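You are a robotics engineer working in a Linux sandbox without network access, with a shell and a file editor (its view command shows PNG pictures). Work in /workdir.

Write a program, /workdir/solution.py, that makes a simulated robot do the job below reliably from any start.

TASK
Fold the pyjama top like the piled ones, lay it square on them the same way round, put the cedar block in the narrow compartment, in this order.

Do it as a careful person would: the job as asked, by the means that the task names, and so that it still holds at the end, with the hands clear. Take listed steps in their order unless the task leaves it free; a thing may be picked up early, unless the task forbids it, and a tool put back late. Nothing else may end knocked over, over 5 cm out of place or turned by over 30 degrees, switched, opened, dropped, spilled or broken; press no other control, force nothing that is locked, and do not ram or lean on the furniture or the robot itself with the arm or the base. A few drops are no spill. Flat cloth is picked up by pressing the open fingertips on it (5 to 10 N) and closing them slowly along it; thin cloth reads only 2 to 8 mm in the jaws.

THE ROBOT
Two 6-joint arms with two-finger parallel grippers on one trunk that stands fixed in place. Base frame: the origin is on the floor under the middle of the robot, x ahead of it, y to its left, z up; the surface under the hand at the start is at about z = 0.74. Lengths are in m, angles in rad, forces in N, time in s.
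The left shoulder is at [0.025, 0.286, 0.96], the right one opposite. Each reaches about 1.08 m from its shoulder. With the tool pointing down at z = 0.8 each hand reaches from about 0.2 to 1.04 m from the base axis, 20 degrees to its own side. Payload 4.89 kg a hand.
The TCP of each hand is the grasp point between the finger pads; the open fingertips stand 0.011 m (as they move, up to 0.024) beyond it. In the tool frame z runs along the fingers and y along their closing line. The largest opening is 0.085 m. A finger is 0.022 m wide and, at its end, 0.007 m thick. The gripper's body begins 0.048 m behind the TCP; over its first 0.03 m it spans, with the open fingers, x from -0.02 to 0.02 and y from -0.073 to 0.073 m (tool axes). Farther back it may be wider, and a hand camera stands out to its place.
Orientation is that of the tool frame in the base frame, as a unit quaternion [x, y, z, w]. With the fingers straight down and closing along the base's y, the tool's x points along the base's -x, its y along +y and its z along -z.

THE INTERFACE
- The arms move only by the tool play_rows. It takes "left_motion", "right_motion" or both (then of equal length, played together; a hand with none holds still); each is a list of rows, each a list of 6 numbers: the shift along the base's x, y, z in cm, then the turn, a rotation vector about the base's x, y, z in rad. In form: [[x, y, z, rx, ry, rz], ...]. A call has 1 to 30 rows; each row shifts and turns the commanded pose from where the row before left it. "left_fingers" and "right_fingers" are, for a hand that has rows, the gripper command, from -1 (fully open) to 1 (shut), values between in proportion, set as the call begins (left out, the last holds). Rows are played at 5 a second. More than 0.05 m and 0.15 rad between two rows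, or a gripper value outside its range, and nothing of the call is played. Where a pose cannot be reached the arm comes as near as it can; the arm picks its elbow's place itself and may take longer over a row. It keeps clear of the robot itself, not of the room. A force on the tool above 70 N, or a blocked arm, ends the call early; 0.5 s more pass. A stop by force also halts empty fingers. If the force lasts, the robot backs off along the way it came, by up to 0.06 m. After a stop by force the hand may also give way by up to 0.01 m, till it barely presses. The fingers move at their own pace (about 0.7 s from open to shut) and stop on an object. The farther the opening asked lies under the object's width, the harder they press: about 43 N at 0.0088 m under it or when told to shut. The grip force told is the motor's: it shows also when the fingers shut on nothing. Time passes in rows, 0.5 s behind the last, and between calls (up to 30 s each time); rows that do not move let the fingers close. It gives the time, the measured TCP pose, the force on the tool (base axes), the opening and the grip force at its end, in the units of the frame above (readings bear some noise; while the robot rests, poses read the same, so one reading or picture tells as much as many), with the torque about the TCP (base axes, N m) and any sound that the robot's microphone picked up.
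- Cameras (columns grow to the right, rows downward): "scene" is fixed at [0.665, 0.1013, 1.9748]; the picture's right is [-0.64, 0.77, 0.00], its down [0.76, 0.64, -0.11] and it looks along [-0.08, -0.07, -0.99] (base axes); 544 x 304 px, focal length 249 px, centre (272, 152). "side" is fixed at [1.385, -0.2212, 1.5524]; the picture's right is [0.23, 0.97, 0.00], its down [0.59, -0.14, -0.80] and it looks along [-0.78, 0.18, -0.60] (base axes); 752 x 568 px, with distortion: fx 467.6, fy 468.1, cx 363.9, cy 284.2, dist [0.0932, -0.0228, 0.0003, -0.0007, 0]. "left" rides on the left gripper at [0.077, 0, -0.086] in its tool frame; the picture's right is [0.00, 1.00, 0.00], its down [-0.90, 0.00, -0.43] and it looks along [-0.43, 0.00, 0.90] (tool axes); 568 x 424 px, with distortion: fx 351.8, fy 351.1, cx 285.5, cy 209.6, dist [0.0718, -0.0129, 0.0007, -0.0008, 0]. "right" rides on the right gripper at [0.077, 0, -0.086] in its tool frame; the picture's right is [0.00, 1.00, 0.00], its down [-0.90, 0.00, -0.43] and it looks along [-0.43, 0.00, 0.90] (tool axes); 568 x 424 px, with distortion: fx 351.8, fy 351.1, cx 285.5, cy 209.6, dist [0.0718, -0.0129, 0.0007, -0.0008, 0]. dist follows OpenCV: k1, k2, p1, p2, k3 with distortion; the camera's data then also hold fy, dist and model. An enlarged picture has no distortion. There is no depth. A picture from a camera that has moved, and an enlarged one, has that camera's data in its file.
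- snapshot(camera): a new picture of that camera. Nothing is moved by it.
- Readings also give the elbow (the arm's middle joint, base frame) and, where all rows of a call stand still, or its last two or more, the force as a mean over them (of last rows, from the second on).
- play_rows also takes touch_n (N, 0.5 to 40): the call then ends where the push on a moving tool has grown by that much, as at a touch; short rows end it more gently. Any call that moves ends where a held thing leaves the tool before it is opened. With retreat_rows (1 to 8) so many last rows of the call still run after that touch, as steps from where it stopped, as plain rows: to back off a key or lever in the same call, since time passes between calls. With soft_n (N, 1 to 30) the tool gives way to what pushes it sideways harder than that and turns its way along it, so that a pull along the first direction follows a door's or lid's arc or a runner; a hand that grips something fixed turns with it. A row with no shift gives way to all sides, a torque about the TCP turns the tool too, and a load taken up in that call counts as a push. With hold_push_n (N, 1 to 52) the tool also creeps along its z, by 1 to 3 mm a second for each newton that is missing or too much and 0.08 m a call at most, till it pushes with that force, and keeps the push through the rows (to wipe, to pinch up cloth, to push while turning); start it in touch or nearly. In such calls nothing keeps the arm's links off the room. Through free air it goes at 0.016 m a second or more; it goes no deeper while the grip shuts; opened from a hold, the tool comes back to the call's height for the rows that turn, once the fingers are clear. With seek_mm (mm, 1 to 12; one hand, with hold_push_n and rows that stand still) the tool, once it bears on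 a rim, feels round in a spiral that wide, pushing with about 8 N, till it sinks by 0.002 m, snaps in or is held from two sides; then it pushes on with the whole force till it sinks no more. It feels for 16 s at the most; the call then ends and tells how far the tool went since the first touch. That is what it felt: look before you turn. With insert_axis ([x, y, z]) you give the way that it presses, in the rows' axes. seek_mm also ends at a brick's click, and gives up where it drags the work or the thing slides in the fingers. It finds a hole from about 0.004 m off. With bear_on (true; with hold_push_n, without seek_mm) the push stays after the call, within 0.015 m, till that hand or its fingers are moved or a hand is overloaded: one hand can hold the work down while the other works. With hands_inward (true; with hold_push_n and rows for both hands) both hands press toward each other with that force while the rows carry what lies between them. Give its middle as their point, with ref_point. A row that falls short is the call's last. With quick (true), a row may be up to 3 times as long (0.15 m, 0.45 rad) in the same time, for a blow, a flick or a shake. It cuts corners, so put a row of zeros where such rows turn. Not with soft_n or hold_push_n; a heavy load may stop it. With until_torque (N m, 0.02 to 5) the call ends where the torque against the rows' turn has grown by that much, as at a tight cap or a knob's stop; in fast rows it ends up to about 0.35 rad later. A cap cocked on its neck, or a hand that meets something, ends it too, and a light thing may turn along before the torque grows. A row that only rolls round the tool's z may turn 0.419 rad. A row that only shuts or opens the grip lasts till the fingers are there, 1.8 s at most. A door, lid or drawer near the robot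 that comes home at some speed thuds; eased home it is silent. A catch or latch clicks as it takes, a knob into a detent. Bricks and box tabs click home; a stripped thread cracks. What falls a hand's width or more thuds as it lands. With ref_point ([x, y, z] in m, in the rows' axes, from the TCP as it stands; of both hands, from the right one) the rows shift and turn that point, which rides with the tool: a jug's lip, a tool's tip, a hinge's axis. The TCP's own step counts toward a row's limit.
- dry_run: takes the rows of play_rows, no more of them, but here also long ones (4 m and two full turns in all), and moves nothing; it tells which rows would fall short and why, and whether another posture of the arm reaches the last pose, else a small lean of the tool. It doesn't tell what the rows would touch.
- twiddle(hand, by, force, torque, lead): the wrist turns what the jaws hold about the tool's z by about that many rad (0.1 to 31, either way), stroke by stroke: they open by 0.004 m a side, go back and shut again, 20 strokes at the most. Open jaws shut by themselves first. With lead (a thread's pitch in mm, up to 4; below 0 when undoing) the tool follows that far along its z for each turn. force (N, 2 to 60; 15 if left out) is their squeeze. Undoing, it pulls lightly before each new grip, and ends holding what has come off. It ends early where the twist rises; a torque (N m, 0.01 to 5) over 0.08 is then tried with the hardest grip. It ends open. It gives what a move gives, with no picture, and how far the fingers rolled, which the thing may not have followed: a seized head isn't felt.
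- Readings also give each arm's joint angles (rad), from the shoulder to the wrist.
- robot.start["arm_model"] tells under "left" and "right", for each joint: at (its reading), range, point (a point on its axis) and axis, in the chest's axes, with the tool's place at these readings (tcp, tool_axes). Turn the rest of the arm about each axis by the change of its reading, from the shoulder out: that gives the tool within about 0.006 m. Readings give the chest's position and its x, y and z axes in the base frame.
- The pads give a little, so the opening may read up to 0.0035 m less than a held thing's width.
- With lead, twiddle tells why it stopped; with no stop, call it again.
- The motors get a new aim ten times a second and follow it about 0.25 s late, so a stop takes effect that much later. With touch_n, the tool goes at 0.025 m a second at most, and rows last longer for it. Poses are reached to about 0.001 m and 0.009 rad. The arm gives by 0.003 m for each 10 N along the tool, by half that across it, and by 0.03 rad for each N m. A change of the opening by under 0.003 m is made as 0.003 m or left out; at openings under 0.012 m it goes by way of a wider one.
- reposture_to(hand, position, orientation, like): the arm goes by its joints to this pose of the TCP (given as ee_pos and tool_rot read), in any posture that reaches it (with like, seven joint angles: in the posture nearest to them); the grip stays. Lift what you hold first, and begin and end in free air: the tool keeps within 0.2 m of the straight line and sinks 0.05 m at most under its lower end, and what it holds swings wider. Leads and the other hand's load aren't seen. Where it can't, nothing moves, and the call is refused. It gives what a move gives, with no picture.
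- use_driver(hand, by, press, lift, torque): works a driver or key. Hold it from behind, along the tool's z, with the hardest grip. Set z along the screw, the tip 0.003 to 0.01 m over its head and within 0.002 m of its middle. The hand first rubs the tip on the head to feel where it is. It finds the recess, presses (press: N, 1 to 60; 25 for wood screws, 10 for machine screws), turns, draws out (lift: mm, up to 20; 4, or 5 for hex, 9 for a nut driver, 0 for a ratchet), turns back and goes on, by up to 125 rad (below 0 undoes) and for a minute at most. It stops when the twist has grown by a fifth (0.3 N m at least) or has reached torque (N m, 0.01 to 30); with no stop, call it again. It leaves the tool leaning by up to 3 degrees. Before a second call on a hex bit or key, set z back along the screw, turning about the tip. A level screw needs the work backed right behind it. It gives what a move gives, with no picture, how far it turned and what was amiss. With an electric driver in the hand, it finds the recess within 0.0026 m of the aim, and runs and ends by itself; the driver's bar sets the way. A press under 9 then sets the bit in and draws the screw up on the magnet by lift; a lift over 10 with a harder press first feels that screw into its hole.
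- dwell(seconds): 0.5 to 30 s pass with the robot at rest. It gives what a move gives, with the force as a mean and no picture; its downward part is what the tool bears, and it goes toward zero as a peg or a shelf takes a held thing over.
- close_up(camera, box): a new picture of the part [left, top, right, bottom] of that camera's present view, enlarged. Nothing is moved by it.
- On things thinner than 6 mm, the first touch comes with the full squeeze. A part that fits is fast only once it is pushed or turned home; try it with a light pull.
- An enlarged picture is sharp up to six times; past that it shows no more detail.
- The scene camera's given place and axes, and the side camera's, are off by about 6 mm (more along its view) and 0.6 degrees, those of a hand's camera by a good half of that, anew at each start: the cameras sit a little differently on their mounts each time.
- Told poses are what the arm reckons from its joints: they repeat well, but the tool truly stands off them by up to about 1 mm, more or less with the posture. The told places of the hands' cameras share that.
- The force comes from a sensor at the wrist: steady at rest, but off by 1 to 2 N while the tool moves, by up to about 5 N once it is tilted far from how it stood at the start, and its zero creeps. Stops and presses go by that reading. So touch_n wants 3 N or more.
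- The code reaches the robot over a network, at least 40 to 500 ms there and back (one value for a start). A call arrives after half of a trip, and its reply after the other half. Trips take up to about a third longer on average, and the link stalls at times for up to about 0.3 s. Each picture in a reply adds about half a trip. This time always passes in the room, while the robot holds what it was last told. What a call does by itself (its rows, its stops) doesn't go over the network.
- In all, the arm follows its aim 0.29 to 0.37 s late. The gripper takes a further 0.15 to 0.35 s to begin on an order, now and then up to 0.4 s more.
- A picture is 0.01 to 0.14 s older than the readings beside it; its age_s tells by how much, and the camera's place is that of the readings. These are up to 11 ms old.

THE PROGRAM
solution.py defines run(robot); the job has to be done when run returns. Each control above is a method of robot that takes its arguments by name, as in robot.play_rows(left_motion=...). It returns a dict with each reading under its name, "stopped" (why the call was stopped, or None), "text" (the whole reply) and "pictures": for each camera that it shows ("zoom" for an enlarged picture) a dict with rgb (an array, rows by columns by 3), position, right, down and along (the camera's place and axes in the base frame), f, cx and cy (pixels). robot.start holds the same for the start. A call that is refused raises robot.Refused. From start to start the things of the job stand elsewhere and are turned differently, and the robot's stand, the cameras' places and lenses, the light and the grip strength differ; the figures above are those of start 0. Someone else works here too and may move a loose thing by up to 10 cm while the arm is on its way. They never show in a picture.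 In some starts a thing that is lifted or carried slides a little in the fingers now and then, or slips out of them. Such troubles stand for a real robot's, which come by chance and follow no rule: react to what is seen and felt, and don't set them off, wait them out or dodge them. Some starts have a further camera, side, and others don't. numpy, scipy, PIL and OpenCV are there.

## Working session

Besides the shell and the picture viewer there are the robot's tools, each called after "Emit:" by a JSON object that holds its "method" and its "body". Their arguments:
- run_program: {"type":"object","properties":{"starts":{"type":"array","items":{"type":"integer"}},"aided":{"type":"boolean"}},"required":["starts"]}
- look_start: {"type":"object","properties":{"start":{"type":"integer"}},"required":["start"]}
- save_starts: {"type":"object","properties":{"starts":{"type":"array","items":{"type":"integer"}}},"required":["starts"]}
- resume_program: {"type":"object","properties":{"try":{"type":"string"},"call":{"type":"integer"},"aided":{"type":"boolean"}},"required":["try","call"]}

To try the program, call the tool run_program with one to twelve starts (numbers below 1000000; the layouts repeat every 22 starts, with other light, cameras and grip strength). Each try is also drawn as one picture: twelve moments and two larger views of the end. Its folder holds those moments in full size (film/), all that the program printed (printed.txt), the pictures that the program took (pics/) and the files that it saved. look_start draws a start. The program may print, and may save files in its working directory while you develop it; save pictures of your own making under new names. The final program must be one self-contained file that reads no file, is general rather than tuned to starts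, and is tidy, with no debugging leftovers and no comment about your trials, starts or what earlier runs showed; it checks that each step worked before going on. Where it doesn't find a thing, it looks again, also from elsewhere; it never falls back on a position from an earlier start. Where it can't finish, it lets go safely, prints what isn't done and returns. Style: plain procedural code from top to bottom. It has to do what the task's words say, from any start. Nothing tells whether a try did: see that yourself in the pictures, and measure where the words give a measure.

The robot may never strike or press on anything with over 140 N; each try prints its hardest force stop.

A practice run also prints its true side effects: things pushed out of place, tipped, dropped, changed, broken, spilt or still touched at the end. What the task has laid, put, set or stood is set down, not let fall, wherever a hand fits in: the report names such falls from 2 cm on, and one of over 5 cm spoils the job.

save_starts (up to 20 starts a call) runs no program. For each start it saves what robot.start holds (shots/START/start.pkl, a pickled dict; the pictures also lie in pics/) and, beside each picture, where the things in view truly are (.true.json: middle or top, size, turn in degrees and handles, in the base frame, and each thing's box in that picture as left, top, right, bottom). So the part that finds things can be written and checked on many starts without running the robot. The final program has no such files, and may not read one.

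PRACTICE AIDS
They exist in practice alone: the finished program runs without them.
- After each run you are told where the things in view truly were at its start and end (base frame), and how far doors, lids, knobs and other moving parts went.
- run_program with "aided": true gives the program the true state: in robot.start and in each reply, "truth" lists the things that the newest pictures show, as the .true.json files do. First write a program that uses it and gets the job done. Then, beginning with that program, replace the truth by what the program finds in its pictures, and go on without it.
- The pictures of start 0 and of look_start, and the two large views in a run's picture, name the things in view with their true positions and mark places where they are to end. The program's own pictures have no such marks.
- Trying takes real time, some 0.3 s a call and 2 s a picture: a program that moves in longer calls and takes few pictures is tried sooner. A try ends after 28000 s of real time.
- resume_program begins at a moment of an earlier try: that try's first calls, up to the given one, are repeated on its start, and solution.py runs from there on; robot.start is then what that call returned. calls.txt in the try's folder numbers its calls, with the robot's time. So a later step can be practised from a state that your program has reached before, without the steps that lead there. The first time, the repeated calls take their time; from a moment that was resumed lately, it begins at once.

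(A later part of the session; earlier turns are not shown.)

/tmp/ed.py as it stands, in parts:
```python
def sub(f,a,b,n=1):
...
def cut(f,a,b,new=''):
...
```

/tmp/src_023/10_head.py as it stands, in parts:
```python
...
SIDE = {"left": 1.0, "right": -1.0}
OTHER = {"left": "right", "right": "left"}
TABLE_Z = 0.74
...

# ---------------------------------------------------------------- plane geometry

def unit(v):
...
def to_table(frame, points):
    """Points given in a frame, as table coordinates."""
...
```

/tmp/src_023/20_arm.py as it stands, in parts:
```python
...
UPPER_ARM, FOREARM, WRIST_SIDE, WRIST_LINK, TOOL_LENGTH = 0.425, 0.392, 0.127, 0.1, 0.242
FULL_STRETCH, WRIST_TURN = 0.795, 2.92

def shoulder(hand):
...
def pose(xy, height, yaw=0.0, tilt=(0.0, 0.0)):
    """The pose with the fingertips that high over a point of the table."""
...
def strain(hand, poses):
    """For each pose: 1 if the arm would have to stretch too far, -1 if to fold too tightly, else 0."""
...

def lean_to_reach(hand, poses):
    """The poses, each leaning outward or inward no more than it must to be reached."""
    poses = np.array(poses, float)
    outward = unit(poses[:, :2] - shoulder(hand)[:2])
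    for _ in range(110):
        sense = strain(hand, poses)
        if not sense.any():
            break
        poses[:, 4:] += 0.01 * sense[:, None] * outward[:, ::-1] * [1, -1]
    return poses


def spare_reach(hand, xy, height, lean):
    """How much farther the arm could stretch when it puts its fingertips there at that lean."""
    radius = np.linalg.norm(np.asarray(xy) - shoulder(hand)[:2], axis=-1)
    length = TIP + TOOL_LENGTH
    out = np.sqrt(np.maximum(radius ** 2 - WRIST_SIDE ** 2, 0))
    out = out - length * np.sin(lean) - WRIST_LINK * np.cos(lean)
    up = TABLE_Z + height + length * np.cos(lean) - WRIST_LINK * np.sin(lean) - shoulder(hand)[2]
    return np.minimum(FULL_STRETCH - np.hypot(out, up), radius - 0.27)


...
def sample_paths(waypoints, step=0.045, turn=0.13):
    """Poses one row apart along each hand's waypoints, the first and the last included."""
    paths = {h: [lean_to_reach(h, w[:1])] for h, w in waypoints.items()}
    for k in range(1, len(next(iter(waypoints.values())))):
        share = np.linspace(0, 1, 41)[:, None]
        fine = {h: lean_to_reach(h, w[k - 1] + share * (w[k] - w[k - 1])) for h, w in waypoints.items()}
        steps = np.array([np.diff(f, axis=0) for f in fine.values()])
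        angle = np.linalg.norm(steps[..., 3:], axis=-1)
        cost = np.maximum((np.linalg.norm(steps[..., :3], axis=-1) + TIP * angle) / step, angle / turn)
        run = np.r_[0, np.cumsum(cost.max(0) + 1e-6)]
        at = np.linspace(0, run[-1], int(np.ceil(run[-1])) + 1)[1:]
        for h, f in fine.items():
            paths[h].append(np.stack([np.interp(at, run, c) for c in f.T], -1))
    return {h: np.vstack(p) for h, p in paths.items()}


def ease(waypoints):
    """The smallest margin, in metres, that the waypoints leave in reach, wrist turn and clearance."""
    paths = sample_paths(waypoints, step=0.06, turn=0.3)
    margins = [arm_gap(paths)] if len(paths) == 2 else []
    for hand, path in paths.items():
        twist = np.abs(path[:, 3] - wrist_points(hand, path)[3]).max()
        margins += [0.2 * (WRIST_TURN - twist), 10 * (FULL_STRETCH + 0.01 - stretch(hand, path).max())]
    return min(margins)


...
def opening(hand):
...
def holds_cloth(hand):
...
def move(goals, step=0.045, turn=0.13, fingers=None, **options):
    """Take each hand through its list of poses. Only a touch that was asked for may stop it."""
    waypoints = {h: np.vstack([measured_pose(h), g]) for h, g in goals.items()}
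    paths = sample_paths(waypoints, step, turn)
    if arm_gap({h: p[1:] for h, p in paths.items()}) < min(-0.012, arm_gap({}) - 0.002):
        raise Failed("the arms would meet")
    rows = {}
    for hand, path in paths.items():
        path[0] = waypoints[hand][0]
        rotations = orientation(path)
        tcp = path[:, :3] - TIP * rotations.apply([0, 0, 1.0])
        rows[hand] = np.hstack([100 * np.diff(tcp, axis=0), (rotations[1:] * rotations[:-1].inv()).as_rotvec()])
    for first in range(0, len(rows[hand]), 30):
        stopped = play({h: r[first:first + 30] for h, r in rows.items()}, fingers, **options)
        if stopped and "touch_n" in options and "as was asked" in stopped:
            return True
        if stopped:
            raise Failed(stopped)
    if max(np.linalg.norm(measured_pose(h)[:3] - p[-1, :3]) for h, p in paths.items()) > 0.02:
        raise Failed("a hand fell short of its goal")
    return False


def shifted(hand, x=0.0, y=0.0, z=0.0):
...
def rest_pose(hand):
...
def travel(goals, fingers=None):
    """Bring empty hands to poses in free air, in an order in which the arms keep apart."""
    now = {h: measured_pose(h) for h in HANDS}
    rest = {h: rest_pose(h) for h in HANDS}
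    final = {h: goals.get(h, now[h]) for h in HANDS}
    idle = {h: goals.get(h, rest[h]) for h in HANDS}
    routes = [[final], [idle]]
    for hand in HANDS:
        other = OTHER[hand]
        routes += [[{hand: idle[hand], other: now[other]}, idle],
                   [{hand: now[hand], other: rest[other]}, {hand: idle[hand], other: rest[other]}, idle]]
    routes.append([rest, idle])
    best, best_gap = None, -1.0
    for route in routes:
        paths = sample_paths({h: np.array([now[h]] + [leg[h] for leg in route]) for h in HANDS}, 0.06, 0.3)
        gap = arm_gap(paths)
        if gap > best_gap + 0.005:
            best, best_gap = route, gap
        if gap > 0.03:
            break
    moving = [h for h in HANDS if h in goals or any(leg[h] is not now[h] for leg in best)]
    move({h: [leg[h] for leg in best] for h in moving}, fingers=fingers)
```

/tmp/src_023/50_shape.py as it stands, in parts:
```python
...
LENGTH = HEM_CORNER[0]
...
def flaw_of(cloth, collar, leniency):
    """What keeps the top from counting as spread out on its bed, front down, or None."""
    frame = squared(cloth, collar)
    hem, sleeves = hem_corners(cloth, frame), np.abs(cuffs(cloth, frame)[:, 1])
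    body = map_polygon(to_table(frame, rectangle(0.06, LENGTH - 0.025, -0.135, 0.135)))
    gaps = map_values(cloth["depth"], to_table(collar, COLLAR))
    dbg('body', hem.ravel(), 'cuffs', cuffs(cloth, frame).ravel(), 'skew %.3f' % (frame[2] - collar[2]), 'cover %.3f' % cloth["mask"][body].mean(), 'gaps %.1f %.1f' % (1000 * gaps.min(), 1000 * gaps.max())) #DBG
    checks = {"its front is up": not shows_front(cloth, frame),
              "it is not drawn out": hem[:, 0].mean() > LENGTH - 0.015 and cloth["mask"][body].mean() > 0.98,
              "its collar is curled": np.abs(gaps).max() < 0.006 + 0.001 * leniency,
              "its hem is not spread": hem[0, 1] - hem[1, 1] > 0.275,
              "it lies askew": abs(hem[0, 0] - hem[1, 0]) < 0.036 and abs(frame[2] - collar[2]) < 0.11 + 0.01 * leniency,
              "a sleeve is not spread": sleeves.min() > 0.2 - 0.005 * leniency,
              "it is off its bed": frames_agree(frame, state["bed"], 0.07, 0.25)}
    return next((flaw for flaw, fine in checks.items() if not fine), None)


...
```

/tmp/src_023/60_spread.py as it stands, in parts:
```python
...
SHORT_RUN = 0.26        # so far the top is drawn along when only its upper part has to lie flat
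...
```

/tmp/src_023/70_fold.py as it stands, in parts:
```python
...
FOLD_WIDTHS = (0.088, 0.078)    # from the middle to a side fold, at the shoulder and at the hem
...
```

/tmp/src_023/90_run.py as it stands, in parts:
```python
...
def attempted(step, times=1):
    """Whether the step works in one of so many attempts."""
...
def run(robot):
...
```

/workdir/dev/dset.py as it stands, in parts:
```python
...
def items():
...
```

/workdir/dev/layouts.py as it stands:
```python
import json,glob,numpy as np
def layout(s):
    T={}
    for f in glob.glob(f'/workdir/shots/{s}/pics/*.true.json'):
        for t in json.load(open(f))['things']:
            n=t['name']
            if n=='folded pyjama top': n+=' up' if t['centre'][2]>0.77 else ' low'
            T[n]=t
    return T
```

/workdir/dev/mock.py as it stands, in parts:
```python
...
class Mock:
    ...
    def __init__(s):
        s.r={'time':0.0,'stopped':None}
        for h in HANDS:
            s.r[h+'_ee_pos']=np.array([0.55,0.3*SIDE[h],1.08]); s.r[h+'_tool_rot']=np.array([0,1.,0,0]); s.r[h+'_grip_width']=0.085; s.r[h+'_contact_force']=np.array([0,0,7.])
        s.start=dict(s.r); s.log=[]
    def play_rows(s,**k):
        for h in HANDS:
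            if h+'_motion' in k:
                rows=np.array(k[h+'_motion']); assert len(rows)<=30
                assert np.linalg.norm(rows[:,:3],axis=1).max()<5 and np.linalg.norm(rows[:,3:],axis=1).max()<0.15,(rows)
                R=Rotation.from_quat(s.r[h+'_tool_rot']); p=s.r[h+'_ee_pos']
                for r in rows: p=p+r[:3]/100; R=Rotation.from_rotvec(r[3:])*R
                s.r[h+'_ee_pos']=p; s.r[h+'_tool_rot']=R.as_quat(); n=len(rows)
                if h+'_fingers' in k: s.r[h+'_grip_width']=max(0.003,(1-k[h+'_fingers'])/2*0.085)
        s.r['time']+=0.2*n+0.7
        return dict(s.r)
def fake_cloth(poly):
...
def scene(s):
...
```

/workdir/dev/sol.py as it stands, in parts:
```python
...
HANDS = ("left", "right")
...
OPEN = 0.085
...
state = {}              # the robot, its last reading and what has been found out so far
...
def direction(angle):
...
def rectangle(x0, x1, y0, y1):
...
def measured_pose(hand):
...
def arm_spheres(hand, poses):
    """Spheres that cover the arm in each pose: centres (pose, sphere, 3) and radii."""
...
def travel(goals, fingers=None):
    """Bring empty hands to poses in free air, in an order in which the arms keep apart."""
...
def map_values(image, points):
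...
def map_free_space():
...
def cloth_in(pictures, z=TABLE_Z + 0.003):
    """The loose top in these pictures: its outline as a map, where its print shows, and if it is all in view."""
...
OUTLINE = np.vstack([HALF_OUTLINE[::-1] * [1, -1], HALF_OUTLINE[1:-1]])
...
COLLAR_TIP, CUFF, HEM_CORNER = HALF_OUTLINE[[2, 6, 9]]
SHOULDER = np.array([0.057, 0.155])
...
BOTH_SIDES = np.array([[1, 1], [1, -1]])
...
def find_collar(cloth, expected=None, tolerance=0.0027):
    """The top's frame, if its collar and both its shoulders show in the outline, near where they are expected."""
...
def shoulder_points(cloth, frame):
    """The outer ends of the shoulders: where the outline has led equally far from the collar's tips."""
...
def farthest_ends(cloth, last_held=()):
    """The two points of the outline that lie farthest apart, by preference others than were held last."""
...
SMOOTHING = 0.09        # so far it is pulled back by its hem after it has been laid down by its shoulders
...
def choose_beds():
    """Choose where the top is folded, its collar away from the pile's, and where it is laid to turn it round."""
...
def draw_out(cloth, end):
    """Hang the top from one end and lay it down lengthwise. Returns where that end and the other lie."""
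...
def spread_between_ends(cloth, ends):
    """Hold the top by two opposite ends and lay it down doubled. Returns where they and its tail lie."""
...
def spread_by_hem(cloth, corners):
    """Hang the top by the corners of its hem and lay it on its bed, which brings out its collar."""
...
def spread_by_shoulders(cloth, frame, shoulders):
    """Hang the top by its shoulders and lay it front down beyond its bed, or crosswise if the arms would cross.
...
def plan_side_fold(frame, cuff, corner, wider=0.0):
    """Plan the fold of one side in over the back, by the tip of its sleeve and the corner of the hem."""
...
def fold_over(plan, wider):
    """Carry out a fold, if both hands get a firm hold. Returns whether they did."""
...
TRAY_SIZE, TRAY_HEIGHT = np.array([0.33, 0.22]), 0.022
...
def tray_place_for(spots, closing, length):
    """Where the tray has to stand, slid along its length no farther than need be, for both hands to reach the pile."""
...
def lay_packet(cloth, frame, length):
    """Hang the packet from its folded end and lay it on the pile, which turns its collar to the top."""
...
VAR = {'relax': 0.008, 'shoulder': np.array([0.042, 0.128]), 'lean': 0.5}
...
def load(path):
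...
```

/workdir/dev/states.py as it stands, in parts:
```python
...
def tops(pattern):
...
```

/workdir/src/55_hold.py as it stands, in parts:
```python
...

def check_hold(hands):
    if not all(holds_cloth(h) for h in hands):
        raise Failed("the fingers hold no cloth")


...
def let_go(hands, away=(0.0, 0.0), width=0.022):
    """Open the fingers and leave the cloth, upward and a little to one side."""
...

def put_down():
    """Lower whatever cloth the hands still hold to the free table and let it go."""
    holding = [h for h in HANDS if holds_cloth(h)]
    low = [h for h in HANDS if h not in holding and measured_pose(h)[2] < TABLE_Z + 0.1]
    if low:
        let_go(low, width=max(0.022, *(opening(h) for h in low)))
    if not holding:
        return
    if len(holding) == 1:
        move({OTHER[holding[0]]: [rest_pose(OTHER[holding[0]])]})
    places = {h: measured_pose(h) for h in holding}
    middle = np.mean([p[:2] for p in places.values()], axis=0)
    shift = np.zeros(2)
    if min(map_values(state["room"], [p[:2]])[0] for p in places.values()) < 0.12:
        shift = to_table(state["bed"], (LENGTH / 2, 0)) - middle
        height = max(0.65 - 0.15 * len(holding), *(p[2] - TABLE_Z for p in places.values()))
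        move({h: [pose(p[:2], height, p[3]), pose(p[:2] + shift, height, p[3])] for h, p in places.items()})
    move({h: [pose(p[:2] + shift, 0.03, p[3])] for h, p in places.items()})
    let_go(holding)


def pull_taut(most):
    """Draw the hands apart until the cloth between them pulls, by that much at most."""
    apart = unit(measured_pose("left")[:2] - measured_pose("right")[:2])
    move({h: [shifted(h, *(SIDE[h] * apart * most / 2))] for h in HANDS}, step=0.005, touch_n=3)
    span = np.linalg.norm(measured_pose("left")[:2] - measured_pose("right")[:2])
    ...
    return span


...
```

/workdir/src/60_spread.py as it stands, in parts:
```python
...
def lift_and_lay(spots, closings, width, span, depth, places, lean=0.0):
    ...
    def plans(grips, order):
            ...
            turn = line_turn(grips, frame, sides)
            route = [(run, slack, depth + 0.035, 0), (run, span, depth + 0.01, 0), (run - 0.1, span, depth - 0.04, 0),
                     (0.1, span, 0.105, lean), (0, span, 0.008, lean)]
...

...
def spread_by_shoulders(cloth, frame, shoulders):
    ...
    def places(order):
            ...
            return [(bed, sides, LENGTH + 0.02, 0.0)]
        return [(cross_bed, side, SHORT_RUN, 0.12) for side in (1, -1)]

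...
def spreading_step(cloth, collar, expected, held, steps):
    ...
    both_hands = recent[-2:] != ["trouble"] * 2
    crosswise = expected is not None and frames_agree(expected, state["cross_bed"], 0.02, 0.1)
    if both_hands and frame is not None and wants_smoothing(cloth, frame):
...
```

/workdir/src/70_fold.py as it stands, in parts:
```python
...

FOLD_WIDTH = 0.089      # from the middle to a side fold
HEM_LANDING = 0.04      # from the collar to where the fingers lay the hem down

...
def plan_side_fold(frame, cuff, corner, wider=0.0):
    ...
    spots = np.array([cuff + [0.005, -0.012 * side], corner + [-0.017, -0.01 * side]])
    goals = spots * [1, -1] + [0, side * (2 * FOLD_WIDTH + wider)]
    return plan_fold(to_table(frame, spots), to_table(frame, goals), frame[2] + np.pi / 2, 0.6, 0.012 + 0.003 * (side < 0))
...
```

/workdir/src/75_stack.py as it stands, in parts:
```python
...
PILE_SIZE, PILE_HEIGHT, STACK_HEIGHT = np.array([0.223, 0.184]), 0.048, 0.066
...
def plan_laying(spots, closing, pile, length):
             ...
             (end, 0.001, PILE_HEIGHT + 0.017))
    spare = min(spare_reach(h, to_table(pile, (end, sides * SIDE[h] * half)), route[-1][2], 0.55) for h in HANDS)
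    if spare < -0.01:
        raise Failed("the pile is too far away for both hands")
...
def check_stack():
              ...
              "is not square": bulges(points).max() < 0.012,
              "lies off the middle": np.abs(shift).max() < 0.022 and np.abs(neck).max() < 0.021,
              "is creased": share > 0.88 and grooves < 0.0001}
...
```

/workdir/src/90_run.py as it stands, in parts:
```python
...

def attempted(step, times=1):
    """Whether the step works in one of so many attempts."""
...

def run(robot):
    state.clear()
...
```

```bash
cd /workdir; ls runs/024_start51/ | tr '\n' ' '; grep -n -E "26[0-9]\.[0-9] s" runs/024_start51/calls.txt; cat > /tmp/t10.py <<'EOF'
import sys,glob; sys.path.insert(0,'/workdir/dev')
from mock import *
from states import tops
f=[f for f in tops('024_start51')][6]; print(f)
pics=load(f); cloth=cloth_in(pics); m=Mock(); m.r.update({k:np.array(v) for k,v in state['reading'].items() if k.endswith(('ee_pos','tool_rot'))}); state['robot']=m
col=find_collar(cloth,None,0.0033); print(col,state['bed'],state['cross_bed'])
_move=sol.move
def mv(goals,**k):
    r=_move(goals,**k)
    P={h:measured_pose(h)[None] for h in HANDS}; (a,ra),(b,rb)=(arm_spheres(h,P[h]) for h in HANDS); G=np.linalg.norm(a[0][:,None]-b[0][None],axis=-1)-ra[:,None]-rb
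    print(P['left'][0].round(2),P['right'][0].round(2),'gap %.3f'%G.min(),np.unravel_index(G.argmin(),G.shape),len(ra)); return r
sol.move=mv
spread_by_shoulders(cloth,col,shoulder_points(cloth,col))
EOF
python3 /tmp/t10.py 2>&1 | cut -c1-200
```

```text
calls.txt d01_round.pkl d02_calib.pkl d03_tray.pkl d04_pile.pkl d05_top.pkl d06_top.pkl d07_top.pkl d08_top.pkl d09_top.pkl d10_top.pkl d11_top.pkl d12_top.pkl d13_top.pkl d14_top.pkl d15_top.pkl d16_top.pkl d17_top.pkl d18_top.pkl d19_top.pkl d20_top.pkl d21_top.pkl d22_tray.pkl d23_tray.pkl d24_tray.pkl d25_tray.pkl d26_pile.pkl d27_top.pkl d29_tray.pkl d30_stack.pkl d32_tray.pkl d33_tray.pkl d34_tray.pkl d35_block.pkl d36_home.pkl film film.png log.txt pics printed.txt solution.py v01_round.jpg v05_top.jpg v06_top.jpg v07_top.jpg v08_top.jpg v10_top.jpg v11_top.jpg v12_top.jpg v13_top.jpg v14_top.jpg v15_top.jpg v16_top.jpg v17_top.jpg v18_fold.jpg v20_fold.jpg v21_fold.jpg v27_fold.jpg v28_carry.jpg v31_done.jpg 114:114 264.2 s play_rows
115:115 266.2 s play_rows
116:116 267.0 s play_rows
/workdir/runs/024_start51/d12_top.pkl
[ 0.6023 -0.0076  3.9263] [ 0.7625 -0.125   3.1416] [ 0.5     0.     -1.5708]
[   0 247.2] seam 1.000 print 0.0032
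[   1 247.2] grips [-0.11056593246990917] 0 {'left': array([ 0.4442,  0.0542,  0.74  , -0.7861, -0.    , -0.    ]), 'right': array([ 0.6642, -0.1658,  0.74  , -0.7861, -0.    , -0.    ])}
[ 0.44  0.05  0.85 -0.79  0.   -0.  ] [ 0.66 -0.17  0.85 -0.79 -0.    0.  ] gap 0.149 (6, 5) 32
[ 0.44  0.05  0.74 -0.79  0.   -0.  ] [ 0.66 -0.17  0.74 -0.79 -0.    0.  ] gap 0.149 (6, 5) 32
[   1   5.5] pressed l z4.0 w24.0 F[0. 0. 7.] r z4.0 w24.0 F[0. 0. 7.]
[   1   6.8] pinched l z4.0 w3.0 F[0. 0. 7.] r z4.0 w3.0 F[0. 0. 7.]
[   1   8.3] lifted l z19.0 w3.0 F[0. 0. 7.] r z19.0 w3.0 F[0. 0. 7.]
[ 0.35 -0.33  1.14 -0.   -0.09 -0.04] [ 0.65 -0.33  1.14 -0.   -0.   -0.  ] gap 0.031 (9, 24) 32
[ 0.33 -0.33  1.14 -0.   -0.09 -0.04] [ 0.67 -0.33  1.14 -0.   -0.   -0.  ] gap 0.001 (16, 31) 32
[   1  13.9] taut 0.34000000000000025 [0.003, 0.003]
[ 0.33 -0.07  0.75 -0.   -0.5  -0.  ] [ 0.67 -0.07  0.75 -0.   -0.5  -0.  ] gap 0.134 (12, 15) 32
[   1  17.8] laid l z8.0 w3.0 F[0. 0. 7.] r z8.0 w3.0 F[0. 0. 7.]
[ 0.33 -0.04  0.86 -0.   -0.5  -0.  ] [ 0.67 -0.04  0.86 -0.   -0.5  -0.  ] gap 0.138 (12, 15) 32
```

```bash
cd /workdir; cat > /tmp/e.py <<'EOF'
import sys; sys.path.insert(0,'/tmp')
from ed import *
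f='/workdir/src/20_arm.py'
cut(f,"def lean_to_reach","def spare_reach",'''def lean_to_reach(hand, poses):
    """The poses, each leaning outward or inward no more than it must to be reached."""
    poses = np.array(poses, float)
    outward = unit(poses[:, :2] - shoulder(hand)[:2])[:, ::-1] * [1, -1]
    for _ in range(110):
        sense = strain(hand, poses)
        sense[sense * (poses[:, 4:] * outward).sum(1) > GREATEST_LEAN] = 0
        if not sense.any():
            break
        poses[:, 4:] += 0.01 * sense[:, None] * outward
    return poses


''')
sub(f,"FULL_STRETCH, WRIST_TURN = 0.795, 2.92","FULL_STRETCH, WRIST_TURN, GREATEST_LEAN = 0.795, 2.92, 1.1")
sub(f,'''    paths = {h: [lean_to_reach(h, w[:1])] for h, w in waypoints.items()}
''','''    paths = {h: [w[:1]] for h, w in waypoints.items()}
''')
sub(f,'''        share = np.linspace(0, 1, 41)[:, None]
        fine = {h: lean_to_reach(h, w[k - 1] + share * (w[k] - w[k - 1])) for h, w in waypoints.items()}
''','''        fine = {h: np.vstack([paths[h][-1][-1], lean_to_reach(h, np.linspace(w[k - 1], w[k], 41)[1:])])
                for h, w in waypoints.items()}
''')
sub(f,'''    paths = sample_paths(waypoints, step=0.06, turn=0.3)
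    margins''','''    paths = sample_paths({h: np.vstack([lean_to_reach(h, w[:1]), w[1:]]) for h, w in waypoints.items()}, 0.06, 0.3)
    margins''')
sub(f,"        path[0] = waypoints[hand][0]\n","")
sub(f,'''    waypoints = {h: np.vstack([measured_pose(h), g]) for h, g in goals.items()}
    paths = sample_paths(waypoints, step, turn)
''','''    paths = sample_paths({h: np.vstack([measured_pose(h), g]) for h, g in goals.items()}, step, turn)
''')
sub(f,'''    now = {h: measured_pose(h) for h in HANDS}
    rest =''','''    if any(holds_cloth(h) for h in HANDS):
        put_down()
    now = {h: measured_pose(h) for h in HANDS}
    rest =''')
f='/workdir/src/55_hold.py'
cut(f,"def put_down","def pull_taut",'''def carry_to_bed(holding):
    """Carry hanging cloth to above the middle of the bed."""
    if len(holding) == 1:
        move({OTHER[holding[0]]: [shifted(OTHER[holding[0]], z=0.05), rest_pose(OTHER[holding[0]])]})
    places = {h: measured_pose(h) for h in holding}
    shift = to_table(state["bed"], (LENGTH / 2, 0)) - np.mean([p[:2] for p in places.values()], axis=0)
    height = max(0.65 - 0.15 * len(holding), *(p[2] - TABLE_Z for p in places.values()))
    move({h: [pose(p[:2] + share * shift, height, p[3]) for share in (0.15, 1)] for h, p in places.items()})


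def put_down():
    """Lower whatever cloth the hands still hold, to the free table if they can, and let it go."""
    holding = [h for h in HANDS if holds_cloth(h)]
    low = [h for h in HANDS if h not in holding and measured_pose(h)[2] < TABLE_Z + 0.1]
    if low:
        let_go(low, width=max(0.022, *(opening(h) for h in low)))
    if not holding:
        return
    if min(room_under(h) for h in holding) < 0.12:
        attempted(lambda: carry_to_bed(holding))
    height = 0.03 if min(room_under(h) for h in holding) > 0.03 else PILE_HEIGHT + 0.04
    attempted(lambda: move({h: [pose(measured_pose(h)[:2], height, measured_pose(h)[3])] for h in holding}), 2)
    let_go(holding)


''')
sub(f,"def check_hold(hands):",'''def room_under(hand):
    """How far the table under a hand is clear all round."""
    return map_values(state["room"], [measured_pose(hand)[:2]])[0]


def check_hold(hands):''')
f='/workdir/src/90_run.py'
s=open(f).read(); i=s.index("def attempted"); j=s.index("def run(")
att=s[i:j]; open(f,'w').write(s[:i]+s[j:])
sub('/workdir/src/10_head.py',"# ---------------------------------------------------------------- plane geometry",att+"# ---------------------------------------------------------------- plane geometry")
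f='/workdir/src/60_spread.py'
sub(f,'''            route = [(run, slack, depth + 0.035, 0), (run, span, depth + 0.01, 0), (run - 0.1, span, depth - 0.04, 0),''','''            route = [(run, slack, depth + 0.035, 0), (run, span + 0.03, depth + 0.01, 0), (run - 0.1, span, depth - 0.04, 0),''')
sub(f,'''[(cross_bed, side, SHORT_RUN, 0.12) for side in (1, -1)]''','''[(cross_bed + [x, 0, 0], side, SHORT_RUN, 0.12 + 0.1 * x) for side in (1, -1) for x in (0.0, 0.05)]''')
sub(f,'''state["cross_bed"], 0.02, 0.1)''','''state["cross_bed"], 0.07, 0.1)''')
f='/workdir/src/50_shape.py'
sub(f,"0.2 - 0.005 * leniency","0.2 - 0.011 * leniency")
f='/workdir/src/70_fold.py'
sub(f,"FOLD_WIDTH = 0.089      # from the middle to a side fold\nHEM_LANDING = 0.04      #","FOLD_WIDTHS = np.array([0.089, 0.085])      # from the middle to a side fold, at the sleeve and at the hem\nHEM_LANDING = 0.04                          #")
sub(f,"[0, side * (2 * FOLD_WIDTH + wider)]","np.outer(2 * FOLD_WIDTHS + wider, [0, side])")
f='/workdir/src/75_stack.py'
sub(f,'''    spare = min(spare_reach(h, to_table(pile, (end, sides * SIDE[h] * half)), route[-1][2], 0.55) for h in HANDS)
''','''    spare = min(spare_reach(h, to_table(pile, (x, sides * SIDE[h] * half)), z, lean)
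                for h in HANDS for (x, _, z), lean in ((route[0], GREATEST_LEAN), (route[-1], 0.55)))
''')
sub(f,'''np.abs(shift).max() < 0.022 and np.abs(neck).max() < 0.021,''','''(np.abs([shift, neck]) < [0.029, 0.021]).all(),''')
EOF
python3 /tmp/e.py; python3 dev/build.py; python3 /tmp/t10.py 2>&1 | cut -c1-200 | grep gap;  time bash dev/plans.sh | sed 's/near.*draw/draw/' | cut -c1-200
```

```text
[ 0.44  0.05  0.85 -0.79  0.   -0.  ] [ 0.66 -0.17  0.85  2.36  0.   -0.  ] gap 0.168 (12, 15) 32
[ 0.44  0.05  0.74 -0.79  0.   -0.  ] [ 0.66 -0.17  0.74  2.36  0.   -0.  ] gap 0.168 (12, 15) 32
[ 0.65 -0.33  1.14 -3.14 -0.45 -0.35] [ 0.35 -0.33  1.14 -0.   -0.   -0.  ] gap 0.126 (15, 3) 32
[ 0.67 -0.33  1.14 -3.14 -0.49 -0.38] [ 0.33 -0.33  1.14 -0.   -0.   -0.  ] gap 0.151 (15, 3) 32
[ 0.67 -0.07  0.75 -3.14 -0.5  -0.  ] [ 0.33 -0.07  0.75 -0.   -0.5  -0.  ] gap 0.118 (15, 12) 32
[ 0.67 -0.04  0.86 -3.14 -0.5  -0.  ] [ 0.33 -0.04  0.86 -0.   -0.5  -0.  ] gap 0.086 (31, 11) 32
0.2s s0 draw .06 resh .03 cross .02 crossF .02 bedF -0.10 smooth .03 hem .04 s0 .04 s1 .04 fh .03 lay .02
0.6s s1 draw .12 resh .03 cross .02 crossF .02 bedF -0.10 smooth .03 hem .03 s0 .04 s1 .04 fh .03 lay .03
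0.2s s2 draw .12 resh .03 cross .02 crossF .02 bedF -0.10 smooth .03 hem .04 s0 .04 s1 .04 fh .03 lay .03
0.2s s3 draw .00 resh .03 cross .02 crossF .02 bedF -0.10 smooth .03 hem .03 s0 .04 s1 .04 fh .03 lay .03
4.0s s4 draw .00 resh .03 cross .03 crossF .02 bedF -0.10 smooth .03 hem .04 s0 .02 s1 .02 fh .03 lay .03
0.1s s5 draw .20 resh .03 cross .02 crossF .02 bedF -0.10 smooth .03 hem .04 s0 .04 s1 .04 fh .03 lay .02
0.2s s6 draw .26 resh .03 cross .02 crossF .02 bedF -0.10 smooth .03 hem .04 s0 .04 s1 .04 fh .03 lay .03
0.2s s7 draw .04 resh .03 cross .02 crossF .02 bedF -0.10 smooth .03 hem .03 s0 .04 s1 .04 fh .03 lay .03
3.4s s8 draw .04 resh .03 cross -0.01 crossF .03 bedF -0.11 smooth .03 hem .04 s0 .02 s1 .04 fh .03 lay .03
2.0s s9 draw .00 resh .03 cross .03 crossF .02 bedF -0.10 smooth .03 hem .04 s0 .03 s1 .04 fh .03 lay .03
1.6s s10 draw .16 resh .03 cross .03 crossF .02 bedF -0.10 smooth .03 hem .04 s0 .04 s1 .04 fh .03 lay .03
0.9s s11 draw .10 resh .03 cross .03 crossF .02 bedF -0.10 smooth .03 hem .04 s0 .04 s1 .04 fh .03 lay .01
0.2s s12 draw .06 resh .03 cross .02 crossF .02 bedF -0.10 smooth .03 hem .04 s0 .04 s1 .04 fh .03 lay .03
0.2s s13 draw .16 resh .03 cross .02 crossF .02 bedF -0.10 smooth .03 hem .03 s0 .04 s1 .04 fh .03 lay .03
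0.2s s14 draw .22 resh .03 cross .02 crossF .02 bedF -0.10 smooth .03 hem .04 s0 .04 s1 .04 fh .03 lay .02
1.2s s15 draw .24 resh .03 cross .02 crossF .02 bedF -0.10 smooth .03 hem .04 s0 .04 s1 .04 fh .03 lay .03
2.3s s16 draw .00 resh .03 cross .02 crossF .03 bedF -0.10 smooth .03 hem .04 s0 .02 s1 .04 fh .03 lay .03
0.2s s17 draw .14 resh .03 cross .02 crossF .02 bedF -0.10 smooth .03 hem .04 s0 .04 s1 .04 fh .03 lay .02
0.9s s18 draw .12 resh .03 cross .03 crossF .02 bedF -0.10 smooth .03 hem .04 s0 .04 s1 .04 fh .03 lay .02
15.1s s19 draw .00 resh .03 cross .02 crossF .02 bedF -0.10 smooth .03 hem .04 s0 -0.06 s1 -0.05 fh -0.01 lay .03
real	0m46.654s
user	1m17.393s
sys	0m0.302s
```

```bash
cd /workdir; cat > dev/t_fuzz.py <<'EOF'
import sys; sys.path.insert(0,'/workdir/dev')
from mock import *
import collections
VAR['snaps']=False
said=[]
sol.dbg=lambda *a: None; sol.say=lambda t: said.append(t)
rng=np.random.default_rng(int(sys.argv[1]))
class Faulty(Mock):
    rows=0; at=1e9; lose=(); events=[]
    def play_rows(s,**k):
        n=max(len(k.get(h+'_motion',())) for h in HANDS)
        for h in HANDS:
            if h+'_fingers' in k and k[h+'_fingers']<0.99 and 0.0007<s.r[h+'_grip_width']<0.006:
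                s.events.append((room_under(h),measured_pose(h)[2]-TABLE_Z))
        lost={h:s.r[h+'_grip_width']==0 and k.get(h+'_fingers',1)>0.99 for h in HANDS}
        if s.rows+n>s.at:
            m=int(s.at-s.rows)+1; s.at=1e9
            r=Mock.play_rows(s,**{a:(v[:m] if a.endswith('motion') else v) for a,v in k.items()})
            for h in s.lose:
                if s.r[h+'_grip_width']<0.006: s.r[h+'_grip_width']=0.0
            return dict(s.r,stopped='slip')
        s.rows+=n; Mock.play_rows(s,**k)
        for h in HANDS:
            if lost[h]: s.r[h+'_grip_width']=0.0
            elif s.r[h+'_grip_width']==0.003: s.r[h+'_grip_width']=0.004
        return dict(s.r)
count=collections.Counter()
for s in map(int,sys.argv[2:]):
    T,m=scene(s); choose_beds(); bed=state['bed']; cb=state['cross_bed']; home=state['tray']
    flat=fake_cloth(to_table(bed,OUTLINE)); pre=np.r_[to_table(bed,(-SMOOTHING,0)),bed[2]]
    spots=to_table(bed,[0.215,0.068]*BOTH_SIDES); pl=tray_place_for(spots,bed[2],0.225)
    def lay(): state['tray']=pl,TRAY_SIZE; map_free_space(); lay_packet(fake_cloth(to_table(bed,rectangle(0,0.225,-.087,.087))),bed,0.225)
    def anyframe(): 
        a=rng.uniform(-np.pi,np.pi); return np.r_[to_table(bed,(0.2,0))+rng.normal(0,0.04,2)-0.21*direction(a),a]
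    def sh():
        f=anyframe(); spread_by_shoulders(fake_cloth(to_table(f,OUTLINE)),f,to_table(f,SHOULDER*BOTH_SIDES))
    def hem():
        f=anyframe(); spread_by_hem(fake_cloth(to_table(f,OUTLINE)),to_table(f,HEM_CORNER*BOTH_SIDES))
    def ends():
        f=anyframe(); c=fake_cloth(to_table(f,rectangle(-0.02,0.45,-0.05,0.05))); spread_between_ends(c,farthest_ends(c))
    def draw():
        f=anyframe(); c=fake_cloth(to_table(f,rectangle(-0.02,0.45,-0.05,0.05))); draw_out(c,farthest_ends(c)[0])
    steps={'sh':sh,'hem':hem,'ends':ends,'draw':draw,'lay':lay,'lay2':lay,'fold':lambda: fold_over(plan_side_fold(bed,CUFF,HEM_CORNER),0)}
    for name,f in list(steps.items())*2:
        m=Faulty(); m.events=[]; state.update(robot=m,reading=m.start,shut={h:False for h in HANDS},tray=home); map_free_space(); said.clear()
        m.at=rng.uniform(25,85); m.lose=[(),('left',),('right',),HANDS][rng.integers(4)]
        try: f(); why='ok'
        except Failed as e: why=str(e)
        m.at=1e9; count[name,why]+=1
        try:
            put_down(); travel({h:pose((0.3,0.3*SIDE[h]),0.46) for h in HANDS},{h:OPEN for h in HANDS})
        except Failed as e: print(s,name,why,m.lose,'STUCK',e,[measured_pose(h).round(2) for h in HANDS],flush=True)
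        bad=[e for e in m.events if why!='ok' and (e[0]<0.05 or e[1]>0.06)]
        if said or bad: print(s,name,why,m.lose,said,np.round(bad,2).tolist(),flush=True)
print(sorted(count.items()))
EOF
(python3 dev/t_fuzz.py 1 0 2 4 6 8 10 12 14 16 18 > /tmp/a.txt 2>&1 & python3 dev/t_fuzz.py 2 1 3 5 7 9 11 13 15 17 19 > /tmp/b.txt 2>&1; wait); cat /tmp/a.txt /tmp/b.txt | cut -c1-700
```

```text
0 lay slip ('right',) [] [[-0.03, 0.06], [-0.02, 0.06]]
2 lay slip ('left', 'right') [] [[-0.03, 0.06], [-0.02, 0.06]]
4 sh slip ('left',) [] [[0.03, 0.01]]
[(('draw', 'ok'), 3), (('draw', 'slip'), 17), (('ends', 'ok'), 6), (('ends', 'slip'), 14), (('fold', 'ok'), 7), (('fold', 'slip'), 13), (('hem', 'ok'), 5), (('hem', 'slip'), 15), (('lay', 'ok'), 4), (('lay', 'slip'), 16), (('lay2', 'ok'), 2), (('lay2', 'slip'), 18), (('sh', 'ok'), 8), (('sh', 'slip'), 12)]
1 lay2 slip ('left',) [] [[-0.03, 0.06], [-0.03, 0.06]]
3 lay slip ('left', 'right') [] [[-0.03, 0.06], [-0.02, 0.06]]
5 lay slip ('left', 'right') [] [[-0.03, 0.06], [-0.02, 0.06]]
[(('draw', 'ok'), 4), (('draw', 'slip'), 15), (('draw', 'the fingers hold no cloth'), 1), (('ends', 'ok'), 4), (('ends', 'slip'), 16), (('fold', 'ok'), 13), (('fold', 'slip'), 7), (('hem', 'ok'), 4), (('hem', 'slip'), 16), (('lay', 'ok'), 2), (('lay', 'slip'), 18), (('lay2', 'ok'), 3), (('lay2', 'slip'), 17), (('sh', 'ok'), 5), (('sh', 'slip'), 15)]
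```

```bash
cd /workdir; ls; ls src dev; wc -l src/*; cat dev/variants.py; cat dev/build.py
```

```text
dev
pics
runs
shots
solution.py
src
start0
dev:
__pycache__
build.py
dset.py
e_fold.py
e_lay.py
e_pinch.py
e_tr.py
e_tr2.py
e_tray.py
layouts.py
lays.sh
lib.py
mkset.py
mock.py
mont.py
old_spread.txt
ov.sh
plans.sh
queue.txt
rv.sh
sol.py
states.py
t_crease.py
t_fuzz.py
t_pile.py
t_plans.py
v_after.py
v_stack.py
variants.py

src:
10_head.py
20_arm.py
30_cam.py
40_find.py
50_shape.py
55_hold.py
60_spread.py
70_fold.py
75_stack.py
80_block.py
90_run.py
95_dbg.py
   95 src/10_head.py
  226 src/20_arm.py
  184 src/30_cam.py
  175 src/40_find.py
  138 src/50_shape.py
  189 src/55_hold.py
  239 src/60_spread.py
  105 src/70_fold.py
  282 src/75_stack.py
  118 src/80_block.py
   25 src/90_run.py
   84 src/95_dbg.py
 1860 total
VAR['rounds'] = 40
VAR['cap'] = 520
VAR['pinch'] = 0.03 if D['start'] % 2 else 0.033
import glob, sys
final = sys.argv[1:] == ['final']
text = ''.join(open(f).read() for f in sorted(glob.glob('/workdir/src/*.py')) if not (final and 'dbg' in f))
if final: text = ''.join(l for l in text.splitlines(True) if not l.rstrip().endswith('#DBG'))
else: open('/workdir/dev/sol.py', 'w').write(text)
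if not final:
    for f in sys.argv[1:]: text += '\n' + open(f).read()
compile(text, 'solution.py', 'exec')
open('/workdir/solution.py', 'w').write(text)
```

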